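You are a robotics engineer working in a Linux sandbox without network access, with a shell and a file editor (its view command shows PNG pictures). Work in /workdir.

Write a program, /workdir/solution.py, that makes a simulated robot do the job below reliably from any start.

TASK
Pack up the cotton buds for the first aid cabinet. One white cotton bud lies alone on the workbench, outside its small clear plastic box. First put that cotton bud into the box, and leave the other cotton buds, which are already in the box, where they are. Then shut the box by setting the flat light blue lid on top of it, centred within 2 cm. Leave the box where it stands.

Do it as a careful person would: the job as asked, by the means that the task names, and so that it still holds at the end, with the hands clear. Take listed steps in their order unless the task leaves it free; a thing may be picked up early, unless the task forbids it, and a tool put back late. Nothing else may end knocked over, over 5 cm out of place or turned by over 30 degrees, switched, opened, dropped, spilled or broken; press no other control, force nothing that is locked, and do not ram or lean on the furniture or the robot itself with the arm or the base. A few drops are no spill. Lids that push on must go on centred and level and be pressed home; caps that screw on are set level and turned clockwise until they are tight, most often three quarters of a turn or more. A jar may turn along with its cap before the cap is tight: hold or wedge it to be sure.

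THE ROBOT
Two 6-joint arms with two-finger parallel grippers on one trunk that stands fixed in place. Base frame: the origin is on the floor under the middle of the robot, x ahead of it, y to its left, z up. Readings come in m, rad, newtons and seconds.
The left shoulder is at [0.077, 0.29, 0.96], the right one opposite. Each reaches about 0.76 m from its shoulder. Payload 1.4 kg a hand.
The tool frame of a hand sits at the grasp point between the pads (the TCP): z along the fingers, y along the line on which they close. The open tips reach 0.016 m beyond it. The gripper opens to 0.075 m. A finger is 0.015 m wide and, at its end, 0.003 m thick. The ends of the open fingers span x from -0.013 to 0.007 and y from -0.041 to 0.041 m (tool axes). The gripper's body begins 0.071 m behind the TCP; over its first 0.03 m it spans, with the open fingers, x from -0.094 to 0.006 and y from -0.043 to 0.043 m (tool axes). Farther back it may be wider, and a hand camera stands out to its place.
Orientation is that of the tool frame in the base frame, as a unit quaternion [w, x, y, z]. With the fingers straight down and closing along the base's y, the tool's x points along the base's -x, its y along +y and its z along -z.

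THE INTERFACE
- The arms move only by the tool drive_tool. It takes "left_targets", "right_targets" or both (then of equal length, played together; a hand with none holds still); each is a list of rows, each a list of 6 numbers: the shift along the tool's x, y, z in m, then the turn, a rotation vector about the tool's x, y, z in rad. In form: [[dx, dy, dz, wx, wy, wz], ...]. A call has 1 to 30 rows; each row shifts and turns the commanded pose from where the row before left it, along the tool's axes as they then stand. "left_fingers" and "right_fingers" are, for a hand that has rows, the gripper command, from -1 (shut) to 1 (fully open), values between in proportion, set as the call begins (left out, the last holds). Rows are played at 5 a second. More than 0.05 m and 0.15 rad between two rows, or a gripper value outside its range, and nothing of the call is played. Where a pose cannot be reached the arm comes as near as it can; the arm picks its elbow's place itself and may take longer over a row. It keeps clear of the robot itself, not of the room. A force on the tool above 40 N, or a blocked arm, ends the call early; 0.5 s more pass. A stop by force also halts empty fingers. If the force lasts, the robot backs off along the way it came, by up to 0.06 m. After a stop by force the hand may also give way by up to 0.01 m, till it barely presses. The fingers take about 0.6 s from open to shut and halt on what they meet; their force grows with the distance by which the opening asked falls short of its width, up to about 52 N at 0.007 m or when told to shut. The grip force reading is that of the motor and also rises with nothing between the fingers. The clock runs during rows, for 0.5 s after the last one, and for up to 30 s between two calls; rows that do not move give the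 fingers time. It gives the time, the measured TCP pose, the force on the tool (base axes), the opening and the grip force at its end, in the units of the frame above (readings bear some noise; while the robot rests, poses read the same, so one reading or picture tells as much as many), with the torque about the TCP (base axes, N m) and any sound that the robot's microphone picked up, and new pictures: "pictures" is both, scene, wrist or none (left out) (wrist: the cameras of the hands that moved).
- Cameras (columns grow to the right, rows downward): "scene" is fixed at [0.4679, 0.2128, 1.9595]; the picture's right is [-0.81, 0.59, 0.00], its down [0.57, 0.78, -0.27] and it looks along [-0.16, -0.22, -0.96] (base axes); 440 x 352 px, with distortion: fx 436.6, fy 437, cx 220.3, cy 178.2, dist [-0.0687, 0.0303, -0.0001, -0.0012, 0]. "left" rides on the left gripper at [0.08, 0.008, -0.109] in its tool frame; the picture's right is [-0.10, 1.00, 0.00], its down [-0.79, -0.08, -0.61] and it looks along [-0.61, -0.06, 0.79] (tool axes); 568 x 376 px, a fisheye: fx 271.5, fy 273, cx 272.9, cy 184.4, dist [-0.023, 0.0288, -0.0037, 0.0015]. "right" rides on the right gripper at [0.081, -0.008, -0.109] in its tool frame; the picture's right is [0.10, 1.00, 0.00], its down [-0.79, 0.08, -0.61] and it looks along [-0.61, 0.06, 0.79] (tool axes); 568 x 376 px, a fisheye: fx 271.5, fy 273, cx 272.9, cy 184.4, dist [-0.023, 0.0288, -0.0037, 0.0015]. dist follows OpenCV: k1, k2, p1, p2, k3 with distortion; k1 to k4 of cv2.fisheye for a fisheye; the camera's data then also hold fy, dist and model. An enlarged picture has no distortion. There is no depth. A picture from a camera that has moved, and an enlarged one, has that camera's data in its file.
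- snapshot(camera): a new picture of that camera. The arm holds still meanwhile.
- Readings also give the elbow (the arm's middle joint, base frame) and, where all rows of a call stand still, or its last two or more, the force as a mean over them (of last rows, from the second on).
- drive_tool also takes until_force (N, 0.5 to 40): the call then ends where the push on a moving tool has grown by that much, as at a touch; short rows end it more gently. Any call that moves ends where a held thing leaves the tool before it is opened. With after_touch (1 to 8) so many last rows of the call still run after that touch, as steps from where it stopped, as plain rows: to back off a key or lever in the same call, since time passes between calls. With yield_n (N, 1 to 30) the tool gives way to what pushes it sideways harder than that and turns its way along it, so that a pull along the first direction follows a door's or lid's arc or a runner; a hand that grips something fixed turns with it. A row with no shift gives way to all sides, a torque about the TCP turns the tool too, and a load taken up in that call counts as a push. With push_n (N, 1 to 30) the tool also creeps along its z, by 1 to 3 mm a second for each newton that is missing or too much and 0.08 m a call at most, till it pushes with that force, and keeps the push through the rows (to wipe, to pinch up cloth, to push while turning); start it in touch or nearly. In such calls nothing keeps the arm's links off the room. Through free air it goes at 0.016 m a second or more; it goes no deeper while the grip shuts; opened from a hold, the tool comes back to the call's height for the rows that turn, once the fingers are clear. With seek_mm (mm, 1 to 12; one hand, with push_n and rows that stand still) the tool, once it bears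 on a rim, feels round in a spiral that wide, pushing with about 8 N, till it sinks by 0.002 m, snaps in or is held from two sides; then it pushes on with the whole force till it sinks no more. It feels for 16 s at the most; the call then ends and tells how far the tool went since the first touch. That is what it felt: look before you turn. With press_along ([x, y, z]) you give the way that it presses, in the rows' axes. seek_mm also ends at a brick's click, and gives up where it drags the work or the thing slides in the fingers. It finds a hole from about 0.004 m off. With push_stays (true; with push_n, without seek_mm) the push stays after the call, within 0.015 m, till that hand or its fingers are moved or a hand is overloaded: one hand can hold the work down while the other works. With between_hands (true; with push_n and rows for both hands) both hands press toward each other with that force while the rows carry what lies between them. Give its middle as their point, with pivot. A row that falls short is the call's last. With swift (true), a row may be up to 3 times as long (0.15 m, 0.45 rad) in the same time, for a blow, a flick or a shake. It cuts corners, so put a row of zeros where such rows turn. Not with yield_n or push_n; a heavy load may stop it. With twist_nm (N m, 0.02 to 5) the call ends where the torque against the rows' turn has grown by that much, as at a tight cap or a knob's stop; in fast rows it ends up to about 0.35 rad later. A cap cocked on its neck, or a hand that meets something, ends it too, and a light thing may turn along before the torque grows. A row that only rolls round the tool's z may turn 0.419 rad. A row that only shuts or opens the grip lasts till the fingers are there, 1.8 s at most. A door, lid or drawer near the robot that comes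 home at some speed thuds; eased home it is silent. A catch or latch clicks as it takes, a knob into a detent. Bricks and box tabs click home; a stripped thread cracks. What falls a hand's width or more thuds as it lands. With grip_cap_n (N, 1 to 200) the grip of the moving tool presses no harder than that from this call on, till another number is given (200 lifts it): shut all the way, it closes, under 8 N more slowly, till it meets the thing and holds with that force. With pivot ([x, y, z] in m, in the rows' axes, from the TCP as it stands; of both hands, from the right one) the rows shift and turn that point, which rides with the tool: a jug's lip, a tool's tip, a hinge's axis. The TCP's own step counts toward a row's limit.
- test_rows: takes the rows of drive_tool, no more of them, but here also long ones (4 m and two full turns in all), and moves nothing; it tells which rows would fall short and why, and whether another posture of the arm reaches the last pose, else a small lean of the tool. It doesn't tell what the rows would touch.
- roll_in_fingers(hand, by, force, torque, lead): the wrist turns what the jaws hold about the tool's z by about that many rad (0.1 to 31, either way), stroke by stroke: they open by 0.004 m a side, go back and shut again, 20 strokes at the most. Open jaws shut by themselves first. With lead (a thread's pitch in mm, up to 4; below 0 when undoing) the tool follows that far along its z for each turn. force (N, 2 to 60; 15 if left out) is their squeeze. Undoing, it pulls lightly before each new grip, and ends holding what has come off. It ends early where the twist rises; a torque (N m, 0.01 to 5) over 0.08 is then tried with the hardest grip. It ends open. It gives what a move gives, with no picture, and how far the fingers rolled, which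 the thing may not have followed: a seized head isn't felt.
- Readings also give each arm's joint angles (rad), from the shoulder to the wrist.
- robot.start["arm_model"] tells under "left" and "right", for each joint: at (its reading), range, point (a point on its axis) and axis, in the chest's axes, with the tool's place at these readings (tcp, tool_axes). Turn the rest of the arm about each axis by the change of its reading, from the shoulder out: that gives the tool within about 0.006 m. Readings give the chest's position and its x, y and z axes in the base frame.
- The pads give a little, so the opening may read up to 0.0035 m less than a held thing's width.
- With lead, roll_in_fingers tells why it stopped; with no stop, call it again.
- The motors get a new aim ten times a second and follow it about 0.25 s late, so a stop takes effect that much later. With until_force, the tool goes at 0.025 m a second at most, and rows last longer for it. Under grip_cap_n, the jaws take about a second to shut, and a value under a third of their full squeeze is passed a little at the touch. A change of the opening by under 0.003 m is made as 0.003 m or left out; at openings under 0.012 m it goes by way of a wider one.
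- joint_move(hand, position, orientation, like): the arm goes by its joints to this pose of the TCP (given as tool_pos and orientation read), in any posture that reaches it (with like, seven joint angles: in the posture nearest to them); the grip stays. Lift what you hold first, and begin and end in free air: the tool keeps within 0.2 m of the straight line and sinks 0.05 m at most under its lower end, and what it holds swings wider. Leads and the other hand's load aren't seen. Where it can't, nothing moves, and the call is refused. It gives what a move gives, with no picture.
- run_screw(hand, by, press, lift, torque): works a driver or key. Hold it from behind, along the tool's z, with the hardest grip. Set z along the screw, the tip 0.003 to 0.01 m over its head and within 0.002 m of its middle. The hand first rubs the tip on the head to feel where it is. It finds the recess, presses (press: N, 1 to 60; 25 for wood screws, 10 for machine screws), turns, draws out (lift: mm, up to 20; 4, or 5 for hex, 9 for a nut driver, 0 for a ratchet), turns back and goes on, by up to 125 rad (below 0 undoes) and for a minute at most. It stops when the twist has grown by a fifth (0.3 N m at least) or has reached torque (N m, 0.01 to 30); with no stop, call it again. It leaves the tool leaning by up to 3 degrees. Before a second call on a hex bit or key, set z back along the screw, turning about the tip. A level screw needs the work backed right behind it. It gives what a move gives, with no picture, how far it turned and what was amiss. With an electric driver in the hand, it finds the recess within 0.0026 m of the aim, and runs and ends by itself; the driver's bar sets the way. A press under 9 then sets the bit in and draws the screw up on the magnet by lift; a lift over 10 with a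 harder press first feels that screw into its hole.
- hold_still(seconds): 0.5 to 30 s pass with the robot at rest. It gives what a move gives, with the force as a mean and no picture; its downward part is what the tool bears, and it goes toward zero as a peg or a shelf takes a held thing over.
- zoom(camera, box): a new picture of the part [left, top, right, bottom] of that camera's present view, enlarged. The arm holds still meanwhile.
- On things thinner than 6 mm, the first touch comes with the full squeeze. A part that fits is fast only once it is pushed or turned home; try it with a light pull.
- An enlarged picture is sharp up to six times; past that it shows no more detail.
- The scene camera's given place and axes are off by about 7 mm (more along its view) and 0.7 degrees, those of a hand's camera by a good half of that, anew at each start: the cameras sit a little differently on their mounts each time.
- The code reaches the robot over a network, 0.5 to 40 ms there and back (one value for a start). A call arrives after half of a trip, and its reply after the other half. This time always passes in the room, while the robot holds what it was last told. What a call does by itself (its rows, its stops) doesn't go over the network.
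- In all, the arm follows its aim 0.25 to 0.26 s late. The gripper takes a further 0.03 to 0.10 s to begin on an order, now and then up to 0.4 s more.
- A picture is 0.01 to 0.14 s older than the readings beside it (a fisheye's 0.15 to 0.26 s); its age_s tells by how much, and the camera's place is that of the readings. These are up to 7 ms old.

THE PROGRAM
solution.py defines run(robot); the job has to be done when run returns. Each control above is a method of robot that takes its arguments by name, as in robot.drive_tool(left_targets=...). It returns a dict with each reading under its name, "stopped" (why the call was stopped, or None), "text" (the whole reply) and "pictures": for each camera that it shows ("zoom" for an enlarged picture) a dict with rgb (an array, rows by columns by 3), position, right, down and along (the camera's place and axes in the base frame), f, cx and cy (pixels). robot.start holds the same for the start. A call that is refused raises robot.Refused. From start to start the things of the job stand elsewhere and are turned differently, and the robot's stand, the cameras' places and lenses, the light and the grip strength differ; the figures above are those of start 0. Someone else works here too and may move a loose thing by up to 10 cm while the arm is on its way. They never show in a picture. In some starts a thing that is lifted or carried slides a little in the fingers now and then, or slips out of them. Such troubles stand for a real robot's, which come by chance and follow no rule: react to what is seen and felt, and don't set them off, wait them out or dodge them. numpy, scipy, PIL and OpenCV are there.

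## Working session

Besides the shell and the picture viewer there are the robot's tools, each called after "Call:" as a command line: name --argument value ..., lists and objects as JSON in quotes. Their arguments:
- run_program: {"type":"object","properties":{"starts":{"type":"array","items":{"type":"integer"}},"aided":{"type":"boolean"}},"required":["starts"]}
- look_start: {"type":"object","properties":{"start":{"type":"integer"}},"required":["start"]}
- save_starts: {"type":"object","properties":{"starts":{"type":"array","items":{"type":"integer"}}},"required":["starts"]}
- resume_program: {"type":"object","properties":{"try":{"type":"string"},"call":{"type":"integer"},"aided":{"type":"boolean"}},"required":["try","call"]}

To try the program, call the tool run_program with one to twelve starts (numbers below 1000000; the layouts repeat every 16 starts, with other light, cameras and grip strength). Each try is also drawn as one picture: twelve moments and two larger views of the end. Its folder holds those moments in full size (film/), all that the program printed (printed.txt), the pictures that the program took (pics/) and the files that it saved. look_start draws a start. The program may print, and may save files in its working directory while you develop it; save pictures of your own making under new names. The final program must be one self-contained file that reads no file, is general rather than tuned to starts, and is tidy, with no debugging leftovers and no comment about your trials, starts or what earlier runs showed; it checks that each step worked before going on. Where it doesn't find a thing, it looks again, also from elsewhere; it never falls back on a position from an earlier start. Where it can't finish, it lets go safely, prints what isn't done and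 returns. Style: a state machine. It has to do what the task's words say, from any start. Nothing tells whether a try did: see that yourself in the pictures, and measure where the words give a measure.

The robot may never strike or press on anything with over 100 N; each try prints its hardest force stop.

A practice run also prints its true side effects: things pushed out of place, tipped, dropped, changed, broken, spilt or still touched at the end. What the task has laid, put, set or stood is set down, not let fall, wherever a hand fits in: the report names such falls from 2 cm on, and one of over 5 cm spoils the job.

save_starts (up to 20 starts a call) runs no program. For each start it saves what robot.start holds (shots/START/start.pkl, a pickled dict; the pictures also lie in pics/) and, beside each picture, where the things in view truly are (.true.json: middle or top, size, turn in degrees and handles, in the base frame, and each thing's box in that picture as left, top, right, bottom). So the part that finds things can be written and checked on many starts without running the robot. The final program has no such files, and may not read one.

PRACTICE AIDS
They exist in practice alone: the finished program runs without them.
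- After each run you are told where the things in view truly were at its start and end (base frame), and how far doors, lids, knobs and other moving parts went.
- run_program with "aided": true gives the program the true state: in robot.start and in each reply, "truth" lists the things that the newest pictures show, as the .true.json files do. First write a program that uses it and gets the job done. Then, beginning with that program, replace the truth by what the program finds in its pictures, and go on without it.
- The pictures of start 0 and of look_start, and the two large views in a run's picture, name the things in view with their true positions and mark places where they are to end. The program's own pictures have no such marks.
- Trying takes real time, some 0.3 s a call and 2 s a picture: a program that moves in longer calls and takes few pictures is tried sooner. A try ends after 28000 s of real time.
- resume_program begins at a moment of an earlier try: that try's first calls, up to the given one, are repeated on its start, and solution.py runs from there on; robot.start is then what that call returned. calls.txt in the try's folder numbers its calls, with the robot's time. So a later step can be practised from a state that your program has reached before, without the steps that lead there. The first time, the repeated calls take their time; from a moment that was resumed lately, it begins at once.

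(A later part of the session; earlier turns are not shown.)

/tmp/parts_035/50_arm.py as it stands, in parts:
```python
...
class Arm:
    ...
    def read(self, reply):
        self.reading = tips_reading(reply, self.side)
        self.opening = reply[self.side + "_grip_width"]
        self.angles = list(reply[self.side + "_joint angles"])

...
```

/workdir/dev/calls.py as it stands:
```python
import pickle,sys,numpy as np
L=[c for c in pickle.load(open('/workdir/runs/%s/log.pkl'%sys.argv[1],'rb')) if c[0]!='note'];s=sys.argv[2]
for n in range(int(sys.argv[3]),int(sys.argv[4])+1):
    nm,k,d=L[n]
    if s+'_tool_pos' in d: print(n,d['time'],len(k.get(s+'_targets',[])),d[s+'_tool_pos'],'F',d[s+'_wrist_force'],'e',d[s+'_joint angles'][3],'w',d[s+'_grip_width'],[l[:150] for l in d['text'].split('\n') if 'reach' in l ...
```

Call:
run_program --starts '[4000,4001,4002,4003,4004,4005,4006,4007]' --aided true

```text
start 4000: the program ran to its end; ended at 194 s after 226 calls; force stops 0; side effects: none; picture: runs/035_start4000/film.png
truly, at the start (base frame, m): cotton bud middle [0.42, 0.1, 0.782], turned -60.0 degrees; cotton bud box middle [0.43, -0.12, 0.791], turned -90.0 degrees; cotton bud box lid middle [0.469, -0.006, 0.784], turned 0.0 degrees; cotton bud middle [0.409, -0.12, 0.784], turned -90.0 degrees; cotton bud middle [0.415, -0.122, 0.784], turned -90.0 degrees; cotton bud middle [0.421, -0.118, 0.784], turned -90.0 degrees; cotton bud middle [0.433, -0.121, 0.784], turned -90.0 degrees; cotton bud middle [0.439, -0.118, 0.784], turned -90.0 degrees; cotton bud middle [0.445, -0.122, 0.784], turned -90.0 degrees; cotton bud middle [0.451, -0.119, 0.784], turned -90.0 degrees; spare shelf middle [0.43, 0.63, 0.789], turned -89.0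 degrees; bandage roll middle [0.54, -0.135, 0.805]; bandage roll middle [0.53, -0.06, 0.805]; wax tin middle [0.52, 0.3, 0.797], turned -90.0 degrees; lid middle [0.65, -0.08, 0.87], turned -90.0 degrees; wax applicator middle [0.49, 0.17, 0.807], turned -90.0 degrees
truly, at the end (base frame, m): cotton bud middle [0.425, -0.122, 0.784], turned -91.0 degrees; cotton bud box middle [0.427, -0.121, 0.791], turned -90.0 degrees; cotton bud box lid middle [0.428, -0.121, 0.8], turned -90.0 degrees; spare shelf middle [0.43, 0.63, 0.789], turned -89.0 degrees; wax tin middle [0.52, 0.3, 0.797], turned -90.0 degrees; wax applicator middle [0.49, 0.17, 0.807], turned -90.0 degrees; cotton bud middle [0.406, -0.121, 0.784], turned -90.0 degrees
Done: the cotton bud is in the box and the lid is on.

start 4001: the program ran to its end; ended at 233 s after 255 calls; force stops 0; side effects: none; picture: runs/035_start4001/film.png
truly, at the start (base frame, m): cotton bud middle [0.37, 0.1, 0.782], turned -60.0 degrees; cotton bud box middle [0.38, -0.12, 0.791], turned -90.0 degrees; cotton bud box lid middle [0.493, 0.019, 0.784], turned 0.0 degrees; cotton bud middle [0.359, -0.12, 0.784], turned -90.0 degrees; cotton bud middle [0.365, -0.122, 0.784], turned -90.0 degrees; cotton bud middle [0.371, -0.118, 0.784], turned -90.0 degrees; cotton bud middle [0.383, -0.121, 0.784], turned -90.0 degrees; cotton bud middle [0.389, -0.118, 0.784], turned -90.0 degrees; cotton bud middle [0.395, -0.122, 0.784], turned -90.0 degrees; cotton bud middle [0.401, -0.119, 0.784], turned -90.0 degrees; bandage roll middle [0.49, -0.135, 0.805]; bandage roll middle [0.48, -0.06, 0.805]; wax applicator middle [0.44, 0.17, 0.807], turned -90.0 degrees; lid middle [0.6, -0.08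, 0.87], turned -90.0 degrees; pill bottle middle [0.6, -0.08, 0.828], turned -90.0 degrees; wax tin middle [0.47, 0.3, 0.797], turned -90.0 degrees
truly, at the end (base frame, m): cotton bud middle [0.375, -0.121, 0.784], turned -90.0 degrees; cotton bud box middle [0.377, -0.121, 0.791], turned -90.0 degrees; cotton bud box lid middle [0.377, -0.12, 0.8], turned -90.0 degrees; spare shelf middle [0.38, 0.63, 0.789], turned -89.0 degrees; wax tin middle [0.47, 0.3, 0.797], turned -90.0 degrees; hinge middle [0.602, 0.526, 0.783], turned -80.0 degrees; wax applicator middle [0.44, 0.17, 0.807], turned -90.0 degrees; screw tin middle [0.62, 0.39, 0.79], turned -98.0 degrees; hinge middle [0.6, 0.616, 0.783], turned -90.0 degrees; cotton bud middle [0.356, -0.121, 0.784], turned -90.0 degrees; cotton bud middle [0.362, -0.122, 0.784], turned -90.0 degrees; cotton bud middle [0.368, -0.119, 0.784], turned -90.0 degrees; cotton bud middle [0.38, -0.121, 0.784], turned -90.0 degrees; cotton bud middle [0.392, -0.123, 0.784], turned -90.0 degrees; cotton bud middle [0.386, -0.119, 0.784], turned -90.0 degrees; cotton bud middle [0.399, -0.12, 0.784], turned -90.0 degrees
Trouble: the cotton bud is no longer where it was
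Done: the cotton bud is in the box and the lid is on.

start 4002: the program ran to its end; ended at 227 s after 250 calls; force stops 0; side effects: none; picture: runs/035_start4002/film.png
truly, at the start (base frame, m): cotton bud middle [0.42, 0.1, 0.782], turned -60.0 degrees; cotton bud box middle [0.43, -0.12, 0.791], turned -90.0 degrees; cotton bud box lid middle [0.566, 0.04, 0.784], turned 0.0 degrees; cotton bud middle [0.409, -0.12, 0.784], turned -90.0 degrees; cotton bud middle [0.415, -0.122, 0.784], turned -90.0 degrees; cotton bud middle [0.421, -0.118, 0.784], turned -90.0 degrees; cotton bud middle [0.433, -0.121, 0.784], turned -90.0 degrees; cotton bud middle [0.439, -0.118, 0.784], turned -90.0 degrees; cotton bud middle [0.445, -0.122, 0.784], turned -90.0 degrees; cotton bud middle [0.451, -0.119, 0.784], turned -90.0 degrees; spare shelf middle [0.43, 0.63, 0.789], turned -89.0 degrees; wax tin middle [0.52, 0.3, 0.797], turned -90.0 degrees; bandage roll middle [0.53, -0.06, 0.805]; bandage roll middle [0.54, -0.135, 0.805]; wax applicator middle [0.49, 0.17, 0.807], turned -90.0 degrees; lid middle [0.65, -0.08, 0.87], turned -90.0 degrees
truly, at the end (base frame, m): cotton bud middle [0.423, -0.12, 0.784], turned -91.0 degrees; cotton bud box middle [0.427, -0.122, 0.791], turned -90.0 degrees; cotton bud box lid middle [0.428, -0.121, 0.8], turned -90.0 degrees; spare shelf middle [0.43, 0.63, 0.789], turned -89.0 degrees; wax tin middle [0.52, 0.3, 0.797], turned -90.0 degrees; wax applicator middle [0.49, 0.17, 0.807], turned -90.0 degrees; cotton bud middle [0.406, -0.122, 0.784], turned -90.0 degrees; cotton bud middle [0.412, -0.123, 0.784], turned -90.0 degrees; cotton bud middle [0.418, -0.12, 0.784], turned -91.0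 degrees; cotton bud middle [0.43, -0.122, 0.784], turned -90.0 degrees; cotton bud middle [0.443, -0.124, 0.784], turned -90.0 degrees; cotton bud middle [0.437, -0.12, 0.784], turned -90.0 degrees; cotton bud middle [0.449, -0.121, 0.784], turned -90.0 degrees; hinge middle [0.652, 0.526, 0.783], turned -80.0 degrees
Trouble: the cotton bud is no longer where it was
Done: the cotton bud is in the box and the lid is on.

start 4003: the program ran to its end; ended at 247 s after 236 calls; force stops 0; side effects: none; picture: runs/035_start4003/film.png
truly, at the start (base frame, m): cotton bud middle [0.42, 0.15, 0.782], turned -60.0 degrees; cotton bud box middle [0.43, -0.07, 0.791], turned -90.0 degrees; cotton bud box lid middle [0.513, 0.067, 0.784], turned 0.0 degrees; cotton bud middle [0.409, -0.07, 0.784], turned -90.0 degrees; cotton bud middle [0.415, -0.072, 0.784], turned -90.0 degrees; cotton bud middle [0.421, -0.068, 0.784], turned -90.0 degrees; cotton bud middle [0.433, -0.071, 0.784], turned -90.0 degrees; cotton bud middle [0.439, -0.068, 0.784], turned -90.0 degrees; cotton bud middle [0.445, -0.072, 0.784], turned -90.0 degrees; cotton bud middle [0.451, -0.069, 0.784], turned -90.0 degrees; wax applicator middle [0.49, 0.22, 0.807], turned -90.0 degrees; bandage roll middle [0.54, -0.085, 0.805]; bandage roll middle [0.53, -0.01, 0.805]; wax tin middle [0.52, 0.35, 0.797], turned -90.0 degrees; lid middle [0.65, -0.03, 0.87], turned -90.0 degrees; box of gauze pads middle [0.65, 0.16, 0.832], turned -96.0 degrees
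truly, at the end (base frame, m): cotton bud middle [0.422, -0.074, 0.784], turned -90.0 degrees; cotton bud box middle [0.426, -0.074, 0.791], turned -90.0 degrees; cotton bud box lid middle [0.426, -0.073, 0.8], turned -90.0 degrees; wax tin middle [0.52, 0.35, 0.797], turned -90.0 degrees; spare shelf middle [0.43, 0.68, 0.789], turned -89.0 degrees; wax applicator middle [0.49, 0.22, 0.807], turned -90.0 degrees
Trouble: the cotton bud is no longer where it was
Done: the cotton bud is in the box and the lid is on.

start 4004: the program ran to its end; ended at 178 s after 210 calls; force stops 0; side effects: none; picture: runs/035_start4004/film.png
truly, at the start (base frame, m): cotton bud middle [0.42, 0.15, 0.782], turned -60.0 degrees; cotton bud box middle [0.43, -0.07, 0.791], turned -90.0 degrees; cotton bud box lid middle [0.515, 0.057, 0.784], turned 0.0 degrees; wax applicator middle [0.49, 0.22, 0.807], turned -90.0 degrees; cotton bud middle [0.409, -0.07, 0.784], turned -90.0 degrees; cotton bud middle [0.421, -0.068, 0.784], turned -90.0 degrees; cotton bud middle [0.415, -0.072, 0.784], turned -90.0 degrees; cotton bud middle [0.433, -0.071, 0.784], turned -90.0 degrees; cotton bud middle [0.439, -0.068, 0.784], turned -90.0 degrees; cotton bud middle [0.445, -0.072, 0.784], turned -90.0 degrees; cotton bud middle [0.451, -0.069, 0.784], turned -90.0 degrees; bandage roll middle [0.53, -0.01, 0.805]; bandage roll middle [0.54, -0.085, 0.805]; wax tin middle [0.52, 0.35, 0.797], turned -90.0 degrees; box of gauze pads middle [0.65, 0.16, 0.832], turned -96.0 degrees; lid middle [0.65, -0.03, 0.87], turned -90.0 degrees
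truly, at the end (base frame, m): cotton bud middle [0.424, -0.07, 0.784], turned -91.0 degrees; cotton bud box middle [0.428, -0.071, 0.791], turned -91.0 degrees; cotton bud box lid middle [0.428, -0.071, 0.8], turned -91.0 degrees; spare shelf middle [0.43, 0.68, 0.789], turned -89.0 degrees; wax tin middle [0.52, 0.35, 0.797], turned -90.0 degrees; wax applicator middle [0.49, 0.22, 0.807], turned -90.0 degrees; brass screw middle [0.651, 0.414, 0.786], turned 176.0 degrees
Done: the cotton bud is in the box and the lid is on.

start 4005: the program ran to its end; ended at 318 s after 342 calls; force stops 0; side effects: none; picture: runs/035_start4005/film.png
truly, at the start (base frame, m): cotton bud middle [0.42, 0.15, 0.782], turned -60.0 degrees; cotton bud box middle [0.43, -0.07, 0.791], turned -90.0 degrees; cotton bud box lid middle [0.455, 0.05, 0.784], turned 0.0 degrees; cotton bud middle [0.409, -0.07, 0.784], turned -90.0 degrees; cotton bud middle [0.415, -0.072, 0.784], turned -90.0 degrees; cotton bud middle [0.421, -0.068, 0.784], turned -90.0 degrees; cotton bud middle [0.433, -0.071, 0.784], turned -90.0 degrees; cotton bud middle [0.439, -0.068, 0.784], turned -90.0 degrees; cotton bud middle [0.445, -0.072, 0.784], turned -90.0 degrees; cotton bud middle [0.451, -0.069, 0.784], turned -90.0 degrees; wax applicator middle [0.49, 0.22, 0.807], turned -90.0 degrees; bandage roll middle [0.54, -0.085, 0.805]; bandage roll middle [0.53, -0.01, 0.805]; wax tin middle [0.52, 0.35, 0.797], turned -90.0 degrees; lid middle [0.65, -0.03, 0.87], turned -90.0 degrees; box of gauze pads middle [0.65, 0.16, 0.832], turned -96.0 degrees
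truly, at the end (base frame, m): cotton bud middle [0.425, -0.068, 0.784], turned -91.0 degrees; cotton bud box middle [0.428, -0.068, 0.791], turned -89.0 degrees; cotton bud box lid middle [0.429, -0.068, 0.8], turned 91.0 degrees; spare shelf middle [0.43, 0.68, 0.789], turned -89.0 degrees; wax tin middle [0.52, 0.35, 0.797], turned -90.0 degrees; wax applicator middle [0.49, 0.22, 0.807], turned -90.0 degrees
Trouble: the cotton bud is no longer where it was
Trouble: the right arm stopped short: stopped in row 2 (right hand): the held thing left the tool; the commanded pose is now the measured one
Trouble: the right arm stopped short: stopped in row 11 (right hand): the held thing left the tool; the commanded pose is now the measured one
Done: the cotton bud is in the box and the lid is on.

start 4006: the program ran to its end; ended at 216 s after 240 calls; force stops 0; side effects: none; picture: runs/035_start4006/film.png
truly, at the start (base frame, m): cotton bud middle [0.42, 0.1, 0.782], turned -60.0 degrees; cotton bud box middle [0.43, -0.12, 0.791], turned -90.0 degrees; cotton bud box lid middle [0.537, 0.06, 0.784], turned 0.0 degrees; cotton bud middle [0.409, -0.12, 0.784], turned -90.0 degrees; cotton bud middle [0.415, -0.122, 0.784], turned -90.0 degrees; cotton bud middle [0.421, -0.118, 0.784], turned -90.0 degrees; cotton bud middle [0.433, -0.121, 0.784], turned -90.0 degrees; cotton bud middle [0.439, -0.118, 0.784], turned -90.0 degrees; cotton bud middle [0.445, -0.122, 0.784], turned -90.0 degrees; cotton bud middle [0.451, -0.119, 0.784], turned -90.0 degrees; wax applicator middle [0.49, 0.17, 0.807], turned -90.0 degrees; bandage roll middle [0.54, -0.135, 0.805]; bandage roll middle [0.53, -0.06, 0.805]; wax tin middle [0.52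, 0.3, 0.797], turned -90.0 degrees; box of gauze pads middle [0.65, 0.11, 0.832], turned -96.0 degrees; lid middle [0.65, -0.08, 0.87], turned -90.0 degrees
truly, at the end (base frame, m): cotton bud middle [0.422, -0.121, 0.784], turned -91.0 degrees; cotton bud box middle [0.425, -0.122, 0.791], turned -91.0 degrees; cotton bud box lid middle [0.425, -0.121, 0.8], turned -91.0 degrees; spare shelf middle [0.43, 0.63, 0.789], turned -89.0 degrees; wax tin middle [0.52, 0.3, 0.797], turned -90.0 degrees; wax applicator middle [0.49, 0.17, 0.807], turned -90.0 degrees; cotton bud middle [0.404, -0.122, 0.784], turned -91.0 degrees; cotton bud middle [0.41, -0.123, 0.784], turned -91.0 degrees; hinge middle [0.652, 0.526, 0.783], turned -80.0 degrees
Trouble: the cotton bud is no longer where it was
Done: the cotton bud is in the box and the lid is on.

start 4007: the program ran to its end; ended at 179 s after 207 calls; force stops 0; side effects: none; picture: runs/035_start4007/film.png
truly, at the start (base frame, m): cotton bud middle [0.37, 0.1, 0.782], turned -60.0 degrees; cotton bud box middle [0.38, -0.12, 0.791], turned -90.0 degrees; cotton bud box lid middle [0.453, -0.001, 0.784], turned 0.0 degrees; cotton bud middle [0.359, -0.12, 0.784], turned -90.0 degrees; cotton bud middle [0.365, -0.122, 0.784], turned -90.0 degrees; cotton bud middle [0.371, -0.118, 0.784], turned -90.0 degrees; cotton bud middle [0.383, -0.121, 0.784], turned -90.0 degrees; cotton bud middle [0.389, -0.118, 0.784], turned -90.0 degrees; cotton bud middle [0.395, -0.122, 0.784], turned -90.0 degrees; cotton bud middle [0.401, -0.119, 0.784], turned -90.0 degrees; bandage roll middle [0.49, -0.135, 0.805]; wax applicator middle [0.44, 0.17, 0.807], turned -90.0 degrees; bandage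 roll middle [0.48, -0.06, 0.805]; lid middle [0.6, -0.08, 0.87], turned -90.0 degrees; wax tin middle [0.47, 0.3, 0.797], turned -90.0 degrees; pill bottle middle [0.6, -0.08, 0.828], turned -90.0 degrees
truly, at the end (base frame, m): cotton bud middle [0.375, -0.12, 0.784], turned -91.0 degrees; cotton bud box middle [0.378, -0.122, 0.791], turned -90.0 degrees; cotton bud box lid middle [0.378, -0.121, 0.8], turned -90.0 degrees; wax tin middle [0.47, 0.3, 0.797], turned -90.0 degrees; wax applicator middle [0.44, 0.17, 0.807], turned -90.0 degrees; hinge middle [0.602, 0.526, 0.783], turned -80.0 degrees; screw tin middle [0.62, 0.39, 0.79], turned -98.0 degrees; hinge middle [0.6, 0.616, 0.783], turned -90.0 degrees; cotton bud middle [0.369, -0.12, 0.784], turned -90.0 degrees; cotton bud middle [0.387, -0.12, 0.784], turned -90.0 degrees; cotton bud middle [0.399, -0.121, 0.784], turned -91.0 degrees
Done: the cotton bud is in the box and the lid is on.
```

```bash
cd /workdir; python dev/sum.py 035 | cut -c1-220; for r in runs/035_*; do echo $r $(grep 'white.* 960\|REL bud' $r/out.txt | sed -E 's/.*white ([0-9.]+) 960 \[ *([-0-9.]+) +([-0-9.]+) +([-0-9.]+).*/\1:\4/; s/.*bias \[(.*)\] tilt ([0-9]+).*/(\1 t\2)/' | tr -s ' \n' ' '); done | cut -c1-300
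```

```text
035_start4007 207 179s S pb lb S pl c h d lo ce r S end | look>=0.68 lidmin 0.83 box []
     grip left yaw -61 -> -91 lean 25 slide 0 | grip left yaw -1 -> -91 lean 30 slide -32 | glides 16 med err [0.4 0.4 0.8]
     draws ['[ 3. 3. 40.]', '[ 4. 4. 29.]', '[ 0. 1. 29.]', '[ 0. -1. 20.]']
035_start4004 210 178s S pb lb S pl c h d lo ce r S end | look>=0.74 lidmin 0.27 box []
     grip left yaw -60 -> -90 lean 30 slide 0 | grip left yaw 0 -> -90 lean 35 slide -32 | glides 18 med err [0.7 0.4 0.5]
     draws ['[ 0. 2. 37.]', '[ 2. 4. 39.]', '[ 4. 4. 31.]', '[ 0. -1. 30.]', '[-1. 0. 21.]']
035_start4000 226 194s S pb lb S pl c h d lo ce r S end | look>=0.73 lidmin 0.53 box []
     grip left yaw -60 -> -90 lean 35 slide 0 | grip left yaw 0 -> -90 lean 35 slide -16 | glides 20 med err [0.4 0.5 0.7]
     draws ['[ 2. 2. 40.]', '[ 4. 3. 39.]', '[ 4. 4. 30.]', '[ 1. 2. 29.]', '[ 1. 0. 31.]', '[ 0. -1. 20.]']
035_start4006 240 216s S pb REC S pb lb S pl c h d lo ce r S end | look>=0.66 lidmin 0.70 box []
     grip left yaw -60 -> -90 lean 35 slide 0 | grip left yaw -54 -> -90 lean 35 slide 0 | grip left yaw -0 -> -90 lean 35 slide -8 | glides 18 med err [0.4 0.6 0.5]
     [24 20s] TROUBLE the cotton bud is no longer where it was
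     draws ['[ 1. 2. 40.]', '[ 4. 3. 40.]', '[ 4. 3. 31.]', '[ 2. 1. 29.]', '[ 1. 0. 32.]', '[ 0. 0. 20.]']
035_start4001 255 232s S LA pb REC S LA pb lb S LA pl c h d lo ce r S end | look>=0.72 lidmin 0.00 box []
     grip left yaw -60 -> -90 lean 30 slide 0 | grip left yaw -63 -> -90 lean 30 slide 0 | grip left yaw -0 -> -90 lean 35 slide -32 | glides 18 med err [0.7 0.6 0.6]
     [36 36s] TROUBLE the cotton bud is no longer where it was
     draws ['[ 5. 4. 40.]', '[ 4. 4. 30.]', '[ 1. 0. 31.]', '[ 0. -1. 20.]']
035_start4002 250 226s S pb REC S pb lb S pl c h d lo ce r S end | look>=0.64 lidmin 0.73 box []
     grip left yaw -60 -> -90 lean 35 slide 0 | grip left yaw -64 -> -90 lean 35 slide 0 | grip left yaw 0 -> -90 lean 35 slide -8 | glides 19 med err [0.5 0.3 0.6]
     [24 20s] TROUBLE the cotton bud is no longer where it was
     draws ['[ 1. 1. 39.]', '[ 4. 5. 39.]', '[ 5. 4. 32.]', '[ 5. 5. 29.]', '[ 4. 4. 29.]', '[ 0. 0. 29.]', '[ 0. -1. 20.]']
035_start4003 236 247s S pb REC S pb lb S pl c h d lo ce r S end | look>=0.53 lidmin 0.67 box []
     grip left yaw -60 -> -90 lean 30 slide 0 | grip left yaw -66 -> -90 lean 25 slide 0 | grip left yaw 0 -> -90 lean 30 slide -32 | glides 18 med err [0.6 0.4 0.5]
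     [23 32s] TROUBLE the cotton bud is no longer where it was
     draws ['[ 2. 0. 41.]', '[ 4. 3. 40.]', '[ 3. 4. 30.]', '[ 1. 1. 28.]', '[ 0. 0. 29.]', '[ 0. -1. 20.]']
035_start4005 342 317s S pb REC S pb lb S pl REC S pl c REC S pl c h d lo ce r S end | look>=0.70 lidmin 0.70 box []
     grip left yaw -60 -> -90 lean 30 slide 0 | grip left yaw -48 -> -90 lean 35 slide 0 | grip right yaw 0 -> 90 lean 30 slide 0 | grip right yaw 0 -> 90 lean 30 slide 0 | grip right yaw 48 -> 90 lean 30 slide 0 | glide
     [23 22s] TROUBLE the cotton bud is no longer where it was
     [161 150s] STOPPED stopped in row 2 (right hand): the held thing left the tool; the commanded pose is now the measured one
     [161 150s] TROUBLE the right arm stopped short: stopped in row 2 (right hand): the held thing left the tool; the commanded pose is now the measured one
     [217 206s] STOPPED stopped in row 11 (right hand): the held thing left the tool; the commanded pose is now the measured one
     [217 206s] TROUBLE the right arm stopped short: stopped in row 11 (right hand): the held thing left the tool; the commanded pose is now the measured one
     draws ['[ 4. -2. 40.]', '[ 4. -4. 30.]', '[ 0. 0. 30.]', '[-1. 1. 20.]']
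runs/035_start4000 0.97:0. 0.96:1.09 0.91:-1.04 0.66:0.79 (-0.44 0.28 -0.65 t0) 0.74:2.01 (-0.48 0.37 -0.28 t0) 0.92:0.95 (0.26 0.36 0.34 t0)
runs/035_start4001 0.98:0. 0.98:0.96 0.96:0.6 0.76:0.33 (-0.17 0.1 0.99 t0) 0.71:-0.83 (-0.32 0.04 0.89 t1) 0.96:-0.51 (-0.67 -0.13 0.17 t0)
runs/035_start4002 0.96:0. 0.98:-0.16 0.88:-0.19 0.74:0.71 (-0.25 -2.43 -0.48 t0) 0.71:1.07 (-0.59 -1.91 -0.89 t0) 0.97:0.18 (-0.51 -1.95 -0.34 t0)
runs/035_start4003 0.97:0. 0.98:0.09 0.97:-2.49 0.79:-0.78 (-2.45 1.08 -0.29 t1) 0.96:0.39 (-2.74 1.15 -0.5 t1) 0.95:0.08 (-1.76 1.17 -0.58 t1)
runs/035_start4004 0.97:0. 0.97:0.02 0.89:0.41 0.78:-1.03 (-0.18 -0.21 -0.38 t0) 0.63:0.65 ( 0.16 -0.15 0.17 t0) 0.65:-0.33 (-0.14 -0.36 0.31 t0)
runs/035_start4005 0.96:0. 0.98:0.52 0.92:0.26 0.67:-0.55 ( 0.71 -0.75 0.43 t1) 0.68:-0.96 (0.29 0.09 0.79 t1) 0.56:-0.32 (-0.19 -0.06 0.6 t1) 0.93:0.07 ( 0.76 -0.31 0.58 t0)
runs/035_start4006 0.97:0. 0.97:1. 0.78:-0.26 0.67:0.67 ( 0.2 0.18 -0.02 t0) 0.80:0.85 (0.24 0.08 0.09 t0) 0.61:0.28 (-0.07 0.22 0.31 t0)
runs/035_start4007 0.98:0. 0.98:-0.92 0.94:0.24 0.67:0.93 ( 0.04 -0.94 -0.93 t1) 0.61:-0.03 (-0.13 -1.32 -0.52 t1) 0.90:0.12 (-0.47 -0.36 -0.8 t1)
```

```bash
cd /workdir && python dev/sv.py 035_start4005 130 225 | cut -c1-170 | grep -v ' rim \|  way'
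```

```text
[130 113s] h 0.7 lid [460.0 50.3 777.3 -0. -0. 0.2] box [435.6 -69.6 770.1 0. 0. 90.1] row 42.2 boxed [21.3, 15.3, 9.3, -2.9, -8.8, -14.9, -20.9, 3.3] loose [] 
[130 113s] grip right yaw 0 -> 90 lean 30 slide 0 cpu 1.9 
[161 150s] TROUBLE the right arm stopped short: stopped in row 2 (right hand): the held thing left the tool; the commanded pose is now the measured one 
TRUE  box [430, -70, 791] y-90 t0;  lid [454, 49, 784] y0 t0
[175 160s] h 0.7 lid [459.0 49.6 777.2 -0. -0. 0.2] box [435.6 -69.5 770.1 0. 0. 90.2] row 42.2 boxed [21.3, 15.3, 9.3, -2.9, -8.8, -14.9, -20.9, 3.3] loose [] 
[175 160s] grip right yaw 0 -> 90 lean 30 slide 0 cpu 1.6 
[217 206s] TROUBLE the right arm stopped short: stopped in row 11 (right hand): the held thing left the tool; the commanded pose is now the measured one 
TRUE  box [430, -70, 791] y-90 t0;  lid [446, 49, 784] y48 t0
```

View /workdir/runs/035_start4005/film.png

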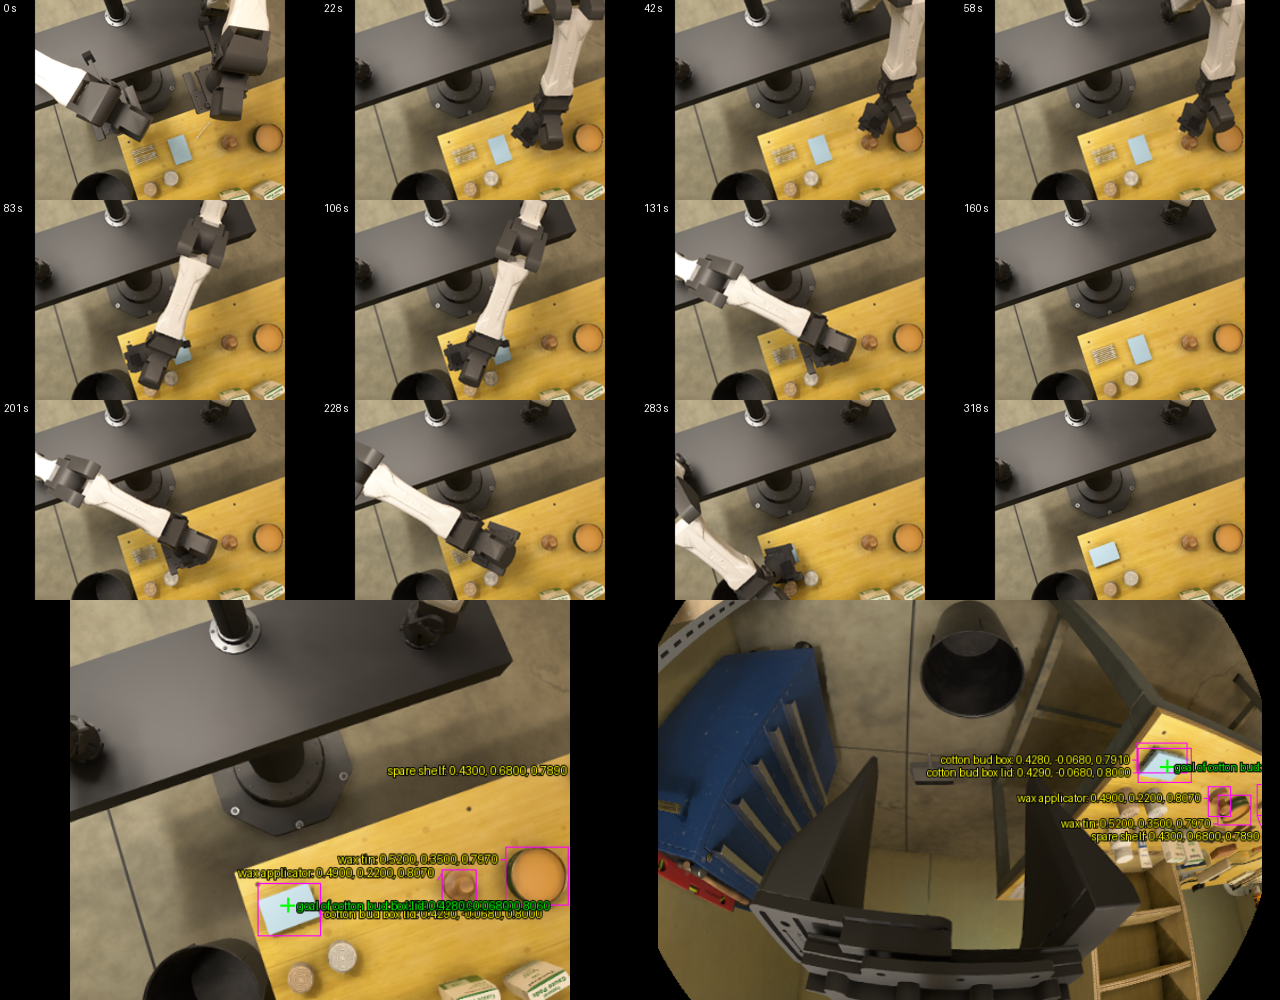

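```bash
cd /workdir && awk -F'[][ ]' '$2>=145 && $2<=162 || $2>=200 && $2<=218' runs/035_start4005/out.txt | cut -c1-170; python dev/calls.py 035_start4005 right 154 162;  python dev/calls.py 035_start4005 right 208 218; python - <<'E'
import pickle
L=[c for c in pickle.load(open('/workdir/runs/035_start4005/log.pkl','rb')) if c[0]!='note']
print([(n,L[n][2]['right_grip_force'],L[n][2]['right_grip_width']) for n in list(range(155,162))+list(range(208,218)) if 'right_grip_force' in L[n][2]])
E
```

```text
[146 136s]   glide [  3.96  -1.72 -17.36   0.13   0.1   -0.4 ] err [-0.19 -0.86 -0.05 -0.05  0.01  0.07]
[148 137s]   look 0.76 off [  4.12  -1.34 -12.16  -1.37   0.36   1.31] d [ 0.15  0.3   0.1   0.12 -0.05  0.12] z 13.8 w 0.0749
[148 137s]   lid [460.23  50.49 777.26  -0.16  -0.28   0.02] d [ 0.03  0.01  0.01 -0.07 -0.06 -0.04] [1. 1. 1. 1.]
[155 142s]   glide [  0.07   0.66 -11.94  -0.15  -0.02  -0.23] err [-0.98 -1.09 -0.47 -0.3   0.37  0.1 ]
[158 146s]   look 0.78 off [  4.74  -1.87 -12.38  -1.32   0.29   1.31] d [ 0.62 -0.53 -0.22  0.05 -0.07 -0.  ] z 1.2 w 0.0594
[158 146s]   lid [460.4   50.05 777.19  -0.06  -0.33   0.06] d [-0.45  0.1   0.15  0.05  0.02  0.04] [0.97 1.   0.83 1.  ]
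[158 146s]   lid-goal [119.57 -25.2  -16.19  -0.3   -0.21 -90.14]
[161 150s] STOPPED stopped in row 2 (right hand): the held thing left the tool; the commanded pose is now the measured one
[161 150s] TROUBLE the right arm stopped short: stopped in row 2 (right hand): the held thing left the tool; the commanded pose is now the measured one
[161 150s] == recover
[162 153s] == survey
[204 191s]   glide [ -0.04  -0.28 -12.14  -0.12   0.04   0.03] err [ 1.3   1.58  2.35  0.48 -0.26 -0.05]
[208 194s]   glide [-1.3  -1.58 -2.35 -0.48  0.26  0.05] err [-1.19 -1.38 -0.96 -0.11  0.06 -0.09]
[211 197s]   look 0.79 off [  4.67  -1.98 -12.29  -1.32   0.36   1.36] d [ 0.65 -0.55  0.19  0.04 -0.13  0.09] z 2.0 w 0.0594
[211 197s]   lid [459.72  48.79 777.36  -0.05  -0.43  -0.02] d [-0.18  0.08 -0.17  0.08 -0.09 -0.1 ] [0.97 1.   0.9  1.  ]
[211 197s]   lid-goal [118.29 -24.55 -16.02  -0.38  -0.3  -90.23]
[214 201s]   glide [ 0.    0.   38.01  0.    0.    0.  ] err [0.4  0.   0.19 0.   0.   0.  ]
[216 202s]   look 0.82 off [  3.8   -2.13 -12.81  -1.43   0.5    1.36] d [-0.87 -0.15 -0.52 -0.11  0.14 -0.  ] z 39.7 w 0.0594
[216 202s]   lid [459.14  48.62 811.54  -0.15  -1.33   0.04] d [-0.12 -0.03 -3.5   0.01 -1.04  0.07] [0.97 1.   0.7  1.  ]
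[216 202s]   lid-goal [118.12 -23.97  18.16  -1.16  -0.92 -90.16]
[216 202s] == carry_lid
[216 202s]   way [ 0.   60.    0.   -0.46  0.58 45.08]
[217 206s] STOPPED stopped in row 11 (right hand): the held thing left the tool; the commanded pose is now the measured one
[217 206s] TROUBLE the right arm stopped short: stopped in row 11 (right hand): the held thing left the tool; the commanded pose is now the measured one
[217 206s] == recover
[218 209s] == survey
154 141.6 1 [0.4544, 0.0507, 0.8023] F [-2.4, -1.7, 1.8] e 1.264 w 0.0749 []
155 142.3 1 [0.4539, 0.0505, 0.7998] F [-3.1, -3.1, 0.8] e 1.264 w 0.0749 []
156 145.1 7 [0.4554, 0.0515, 0.7998] F [-1.2, -1.4, 1.4] e 1.267 w 0.0594 []
157 145.8 1 [0.4554, 0.0515, 0.7998] F [-1.4, -0.1, 1.5] e 1.267 w 0.0594 []
159 147.7 4 [0.4552, 0.0516, 0.8155] F [3.1, 4.1, -2.1] e 1.244 w 0.0594 []
160 148.6 2 [0.4554, 0.051, 0.8248] F [-0.3, 0.1, -2.0] e 1.229 w 0.0594 []
161 150.3 2 [0.4557, 0.052, 0.8392] F [-4.7, -5.4, -1.6] e 1.197 w 0.0364 []
162 152.8 7 [0.4556, 0.0522, 0.8394] F [0.3, 0.8, 0.1] e 1.199 w 0.0522 []
208 194.2 1 [0.4526, 0.0495, 0.7997] F [-3.5, -3.6, 0.1] e 1.281 w 0.0749 []
209 196.7 7 [0.4531, 0.0504, 0.8005] F [-3.0, -2.0, 0.5] e 1.276 w 0.0594 []
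210 197.4 1 [0.4532, 0.0504, 0.8005] F [-3.1, -2.4, 2.0] e 1.276 w 0.0594 []
212 199.3 4 [0.4527, 0.0501, 0.8139] F [4.8, 4.7, -3.5] e 1.257 w 0.0594 []
213 200.3 2 [0.4534, 0.0499, 0.8259] F [-3.0, -2.6, -3.0] e 1.234 w 0.0594 []
214 201.2 2 [0.4536, 0.0504, 0.8387] F [0.9, -0.2, -1.9] e 1.21 w 0.0594 []
215 202.0 1 [0.4536, 0.0504, 0.8387] F [-0.1, 0.7, -1.8] e 1.21 w 0.0594 []
217 205.9 20 [0.4464, 0.0483, 0.831] F [4.0, 4.4, -0.4] e 1.407 w 0.04 []
218 208.9 7 [0.4457, 0.0487, 0.8311] F [-0.3, 0.5, -0.4] e 1.407 w 0.0562 []
[(155, 0.0, 0.0749), (156, 22.6, 0.0594), (157, 22.6, 0.0594), (159, 22.4, 0.0594), (160, 22.3, 0.0594), (161, 0.1, 0.0364), (208, 0.0, 0.0749), (209, 22.0, 0.0594), (210, 22.4, 0.0594), (212, 22.4, 0.0594), (213, 22.2, 0.0594), (214, 22.7, 0.0594), (215, 22.6, 0.0594), (217, 0.1, 0.04)]
```

```bash
cd /workdir && cat > dev/t65.py <<'E'
import glob,re,numpy as np,os
n=0
for d in sorted(glob.glob('runs/0[123]*')):
    if not os.path.exists(d+'/out.txt'): continue
    L=open(d+'/out.txt').read().splitlines();ev=[];st=None
    for i,l in enumerate(L):
        if '== ' in l: st=l.split('== ')[1]
        if '== carry_lid' in l: n+=1
        if 'lid-goal' in l and st in('pick_lid','carry_lid'):
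            m=re.search(r' d \[(.*?)\]',L[i-1])
            if m:
                v=np.array(m[1].split(),float)
                if abs(v[2])>1.5 or abs(v[3:5]).max()>3: ev.append('%s %s slide z %.1f tilt %.0f'%(l.split(']')[0][1:],st,v[2],np.hypot(*v[3:5])))
        if 'TROUBLE' in l and ('left the tool' in l or 'not in the fingers' in l): ev.append(l.split(']')[0][1:]+' DROP in '+st)
    if ev: print(d[5:],ev)
print(n)
E
python dev/t65.py | cut -c1-300
```

```text
014_start11 ['114 115s DROP in carry_lid']
016_start14 ['104 115s pick_lid slide z 1.7 tilt 1']
017_start14 ['98 99s pick_lid slide z -10.2 tilt 15']
017_start15 ['149 173s DROP in pick_bud']
018_start1009 ['55 54s DROP in lay_bud']
018_start1011 ['234 275s pick_lid slide z -0.3 tilt 3', '237 279s pick_lid slide z 0.2 tilt 3', '417 502s pick_lid slide z -0.7 tilt 5']
026_start1021 ['448 431s carry_lid slide z -1.9 tilt 3']
027_start1021 ['182 182s carry_lid slide z -2.0 tilt 4']
027_start3012 ['121 107s pick_lid slide z -0.2 tilt 4', '126 112s pick_lid slide z 0.3 tilt 3']
027_start3014 ['170 158s DROP in pick_lid', '216 205s DROP in pick_lid', '432 394s DROP in pick_lid', '470 434s DROP in pick_lid']
027_start3019 ['142 160s pick_lid slide z 6.5 tilt 3', '143 166s DROP in recover', '198 222s carry_lid slide z -2.5 tilt 3']
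030_start3012 ['150 122s pick_lid slide z -0.3 tilt 3', '155 127s pick_lid slide z 0.3 tilt 3']
031_start1019 ['153 145s DROP in carry_lid', '231 228s carry_lid slide z -3.1 tilt 2']
031_start3019 ['273 333s carry_lid slide z -4.8 tilt 9', '385 487s carry_lid slide z -7.4 tilt 16']
033_start3035 ['149 158s pick_lid slide z 0.4 tilt 3', '154 164s pick_lid slide z 0.3 tilt 3']
034_start1019 ['103 104s pick_lid slide z -7.6 tilt 11', '104 108s DROP in carry_lid', '163 165s carry_lid slide z -3.5 tilt 1']
035_start4004 ['132 113s pick_lid slide z -0.3 tilt 3', '137 118s pick_lid slide z 0.3 tilt 3']
035_start4005 ['161 150s DROP in pick_lid', '216 202s pick_lid slide z -3.5 tilt 1', '217 206s DROP in carry_lid']
035_start4006 ['161 152s carry_lid slide z -3.0 tilt 2', '165 159s carry_lid slide z -3.4 tilt 4']
119
```

```bash
cd /workdir && awk -F'[][ ]' '$2>=150 && $2<=176' runs/035_start4006/out.txt | cut -c1-170; python - <<'E'
import pickle
L=[c for c in pickle.load(open('/workdir/runs/035_start4006/log.pkl','rb')) if c[0]!='note']
for n in range(150,180):
    if L[n][0]=='snapshot':
        t=L[n][2]['truth'];t=t if isinstance(t,list) else t['things']
        print(n,[(x['centre'],x['tilt']) for x in t if x['name']=='cotton bud box lid'],L[n-1][2]['left_tool_pos'],L[n-1][2]['left_grip_width'])
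E
```

```text
[150 138s]   glide [  0.47  -1.   -11.47  -0.11  -0.17   0.01] err [ 0.4  -0.04  0.58 -0.04 -0.09  0.07]
[153 141s]   look 0.72 off [ 7.29 10.39 -1.23  1.46  1.36 -2.03] d [ 0.59  1.35 -0.07  0.02  0.02  0.16] z 2.1 w 0.0594
[153 141s]   lid [544.29  65.93 789.18   0.18  -0.08  -0.24] d [-0.6  -0.33  0.1   0.14 -0.02 -0.08] [0.87 1.   0.97 1.  ]
[153 141s]   lid-goal [-181.28  107.17  -15.72    0.2     0.08   89.99]
[156 145s]   glide [ 0.    0.   37.95  0.    0.    0.  ] err [-0.2  -0.53  0.55 -0.08  0.   -0.14]
[158 146s]   look 0.71 off [ 6.74 10.13 -2.21  1.57  1.34 -2.05] d [-0.54 -0.26 -0.98  0.11 -0.02 -0.01] z 39.5 w 0.0594
[158 146s]   lid [543.78  65.73 826.71   0.28  -0.01  -0.22] d [-0.36  0.    0.1   0.1   0.08  0.07] [1.   1.   0.7  0.97]
[158 146s]   lid-goal [-181.08  106.66   21.8     0.23    0.21   90.01]
[158 146s] == carry_lid
[158 146s]   way [-60.    30.     0.    -0.11   0.12 -45.  ]
[161 152s]   look 0.73 off [10.62  9.89 -0.86  1.14 -0.23 -1.66] d [ 3.87 -0.24  1.34 -0.42 -1.57  0.39] z 42.9 w 0.0594
[161 152s]   lid [433.35 -11.5  827.18   2.63  -0.23 -89.62] d [ 0.08 -0.91 -2.97  2.25  0.25  0.09] [0.87 1.   0.93 1.  ]
[161 152s]   lid-goal [-103.42   -3.46   22.28    1.82    1.53    0.59]
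[162 156s]   way [  0. -30.   0.   0.   0.   0.]
[165 159s]   look 0.79 off [11.31 11.31 -3.59  1.45 -0.37 -1.51] d [ 0.7   1.42 -2.73  0.31 -0.14  0.14] z 42.3 w 0.0591
[165 159s]   lid [ 438.15 -113.26  823.51    3.17    2.23  -89.91] d [-0.03 -0.07 -3.42  3.73  0.06  0.08] [1.   1.   0.77 1.  ]
[165 159s]   lid-goal [-1.67  1.74 18.6   0.59  3.44  0.29]
[165 159s]   REL lid me [ 1.75  1.67 38.2 ] true [ 2.  2. 38.] bias [-0.25 -0.33  0.2 ] tilt 4 box [0.43, -0.12, 0.791] -90.0 0
[165 159s]   stands True
[165 159s] == hook_lid
[172 166s]   glide [ 2.5   1.96 -0.07 -9.15  9.21 -0.06] err [-0.91  0.79 -0.44  0.13  0.32 -0.24]
[174 166s]   look 0.76 off [ 9.17  8.8  -3.02  0.94 -0.6  -1.72] d [-2.15 -2.52  0.58 -0.52 -0.22 -0.21] z 42.4 w 0.0591
[174 166s]   lid [ 437.53 -112.38  824.97  -11.61    2.09  -90.3 ] d [-0.02  0.52  0.04  0.02 -0.01  0.12] [1.   0.87 1.   1.  ]
[174 166s]   lid-goal [-2.55  1.12 20.06 -8.7  -6.07 -0.35]
[174 166s]   REL lid me [ 1.13  2.55 39.66] true [ 1.  2. 40.] bias [ 0.13  0.55 -0.34] tilt 10 box [0.43, -0.12, 0.791] -90.0 0
153 [([0.537, 0.061, 0.784], 0)] [0.5267, 0.0562, 0.8008] 0.0594
158 [([0.537, 0.061, 0.821], 0)] [0.5271, 0.0563, 0.8392] 0.0594
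161 [([0.426, -0.016, 0.822], 2)] [0.4226, -0.0105, 0.8412] 0.0594
165 [([0.432, -0.118, 0.818], 4)] [0.4271, -0.1131, 0.8433] 0.0591
174 [([0.431, -0.118, 0.82], 10)] [0.4312, -0.1078, 0.8418] 0.0591
```

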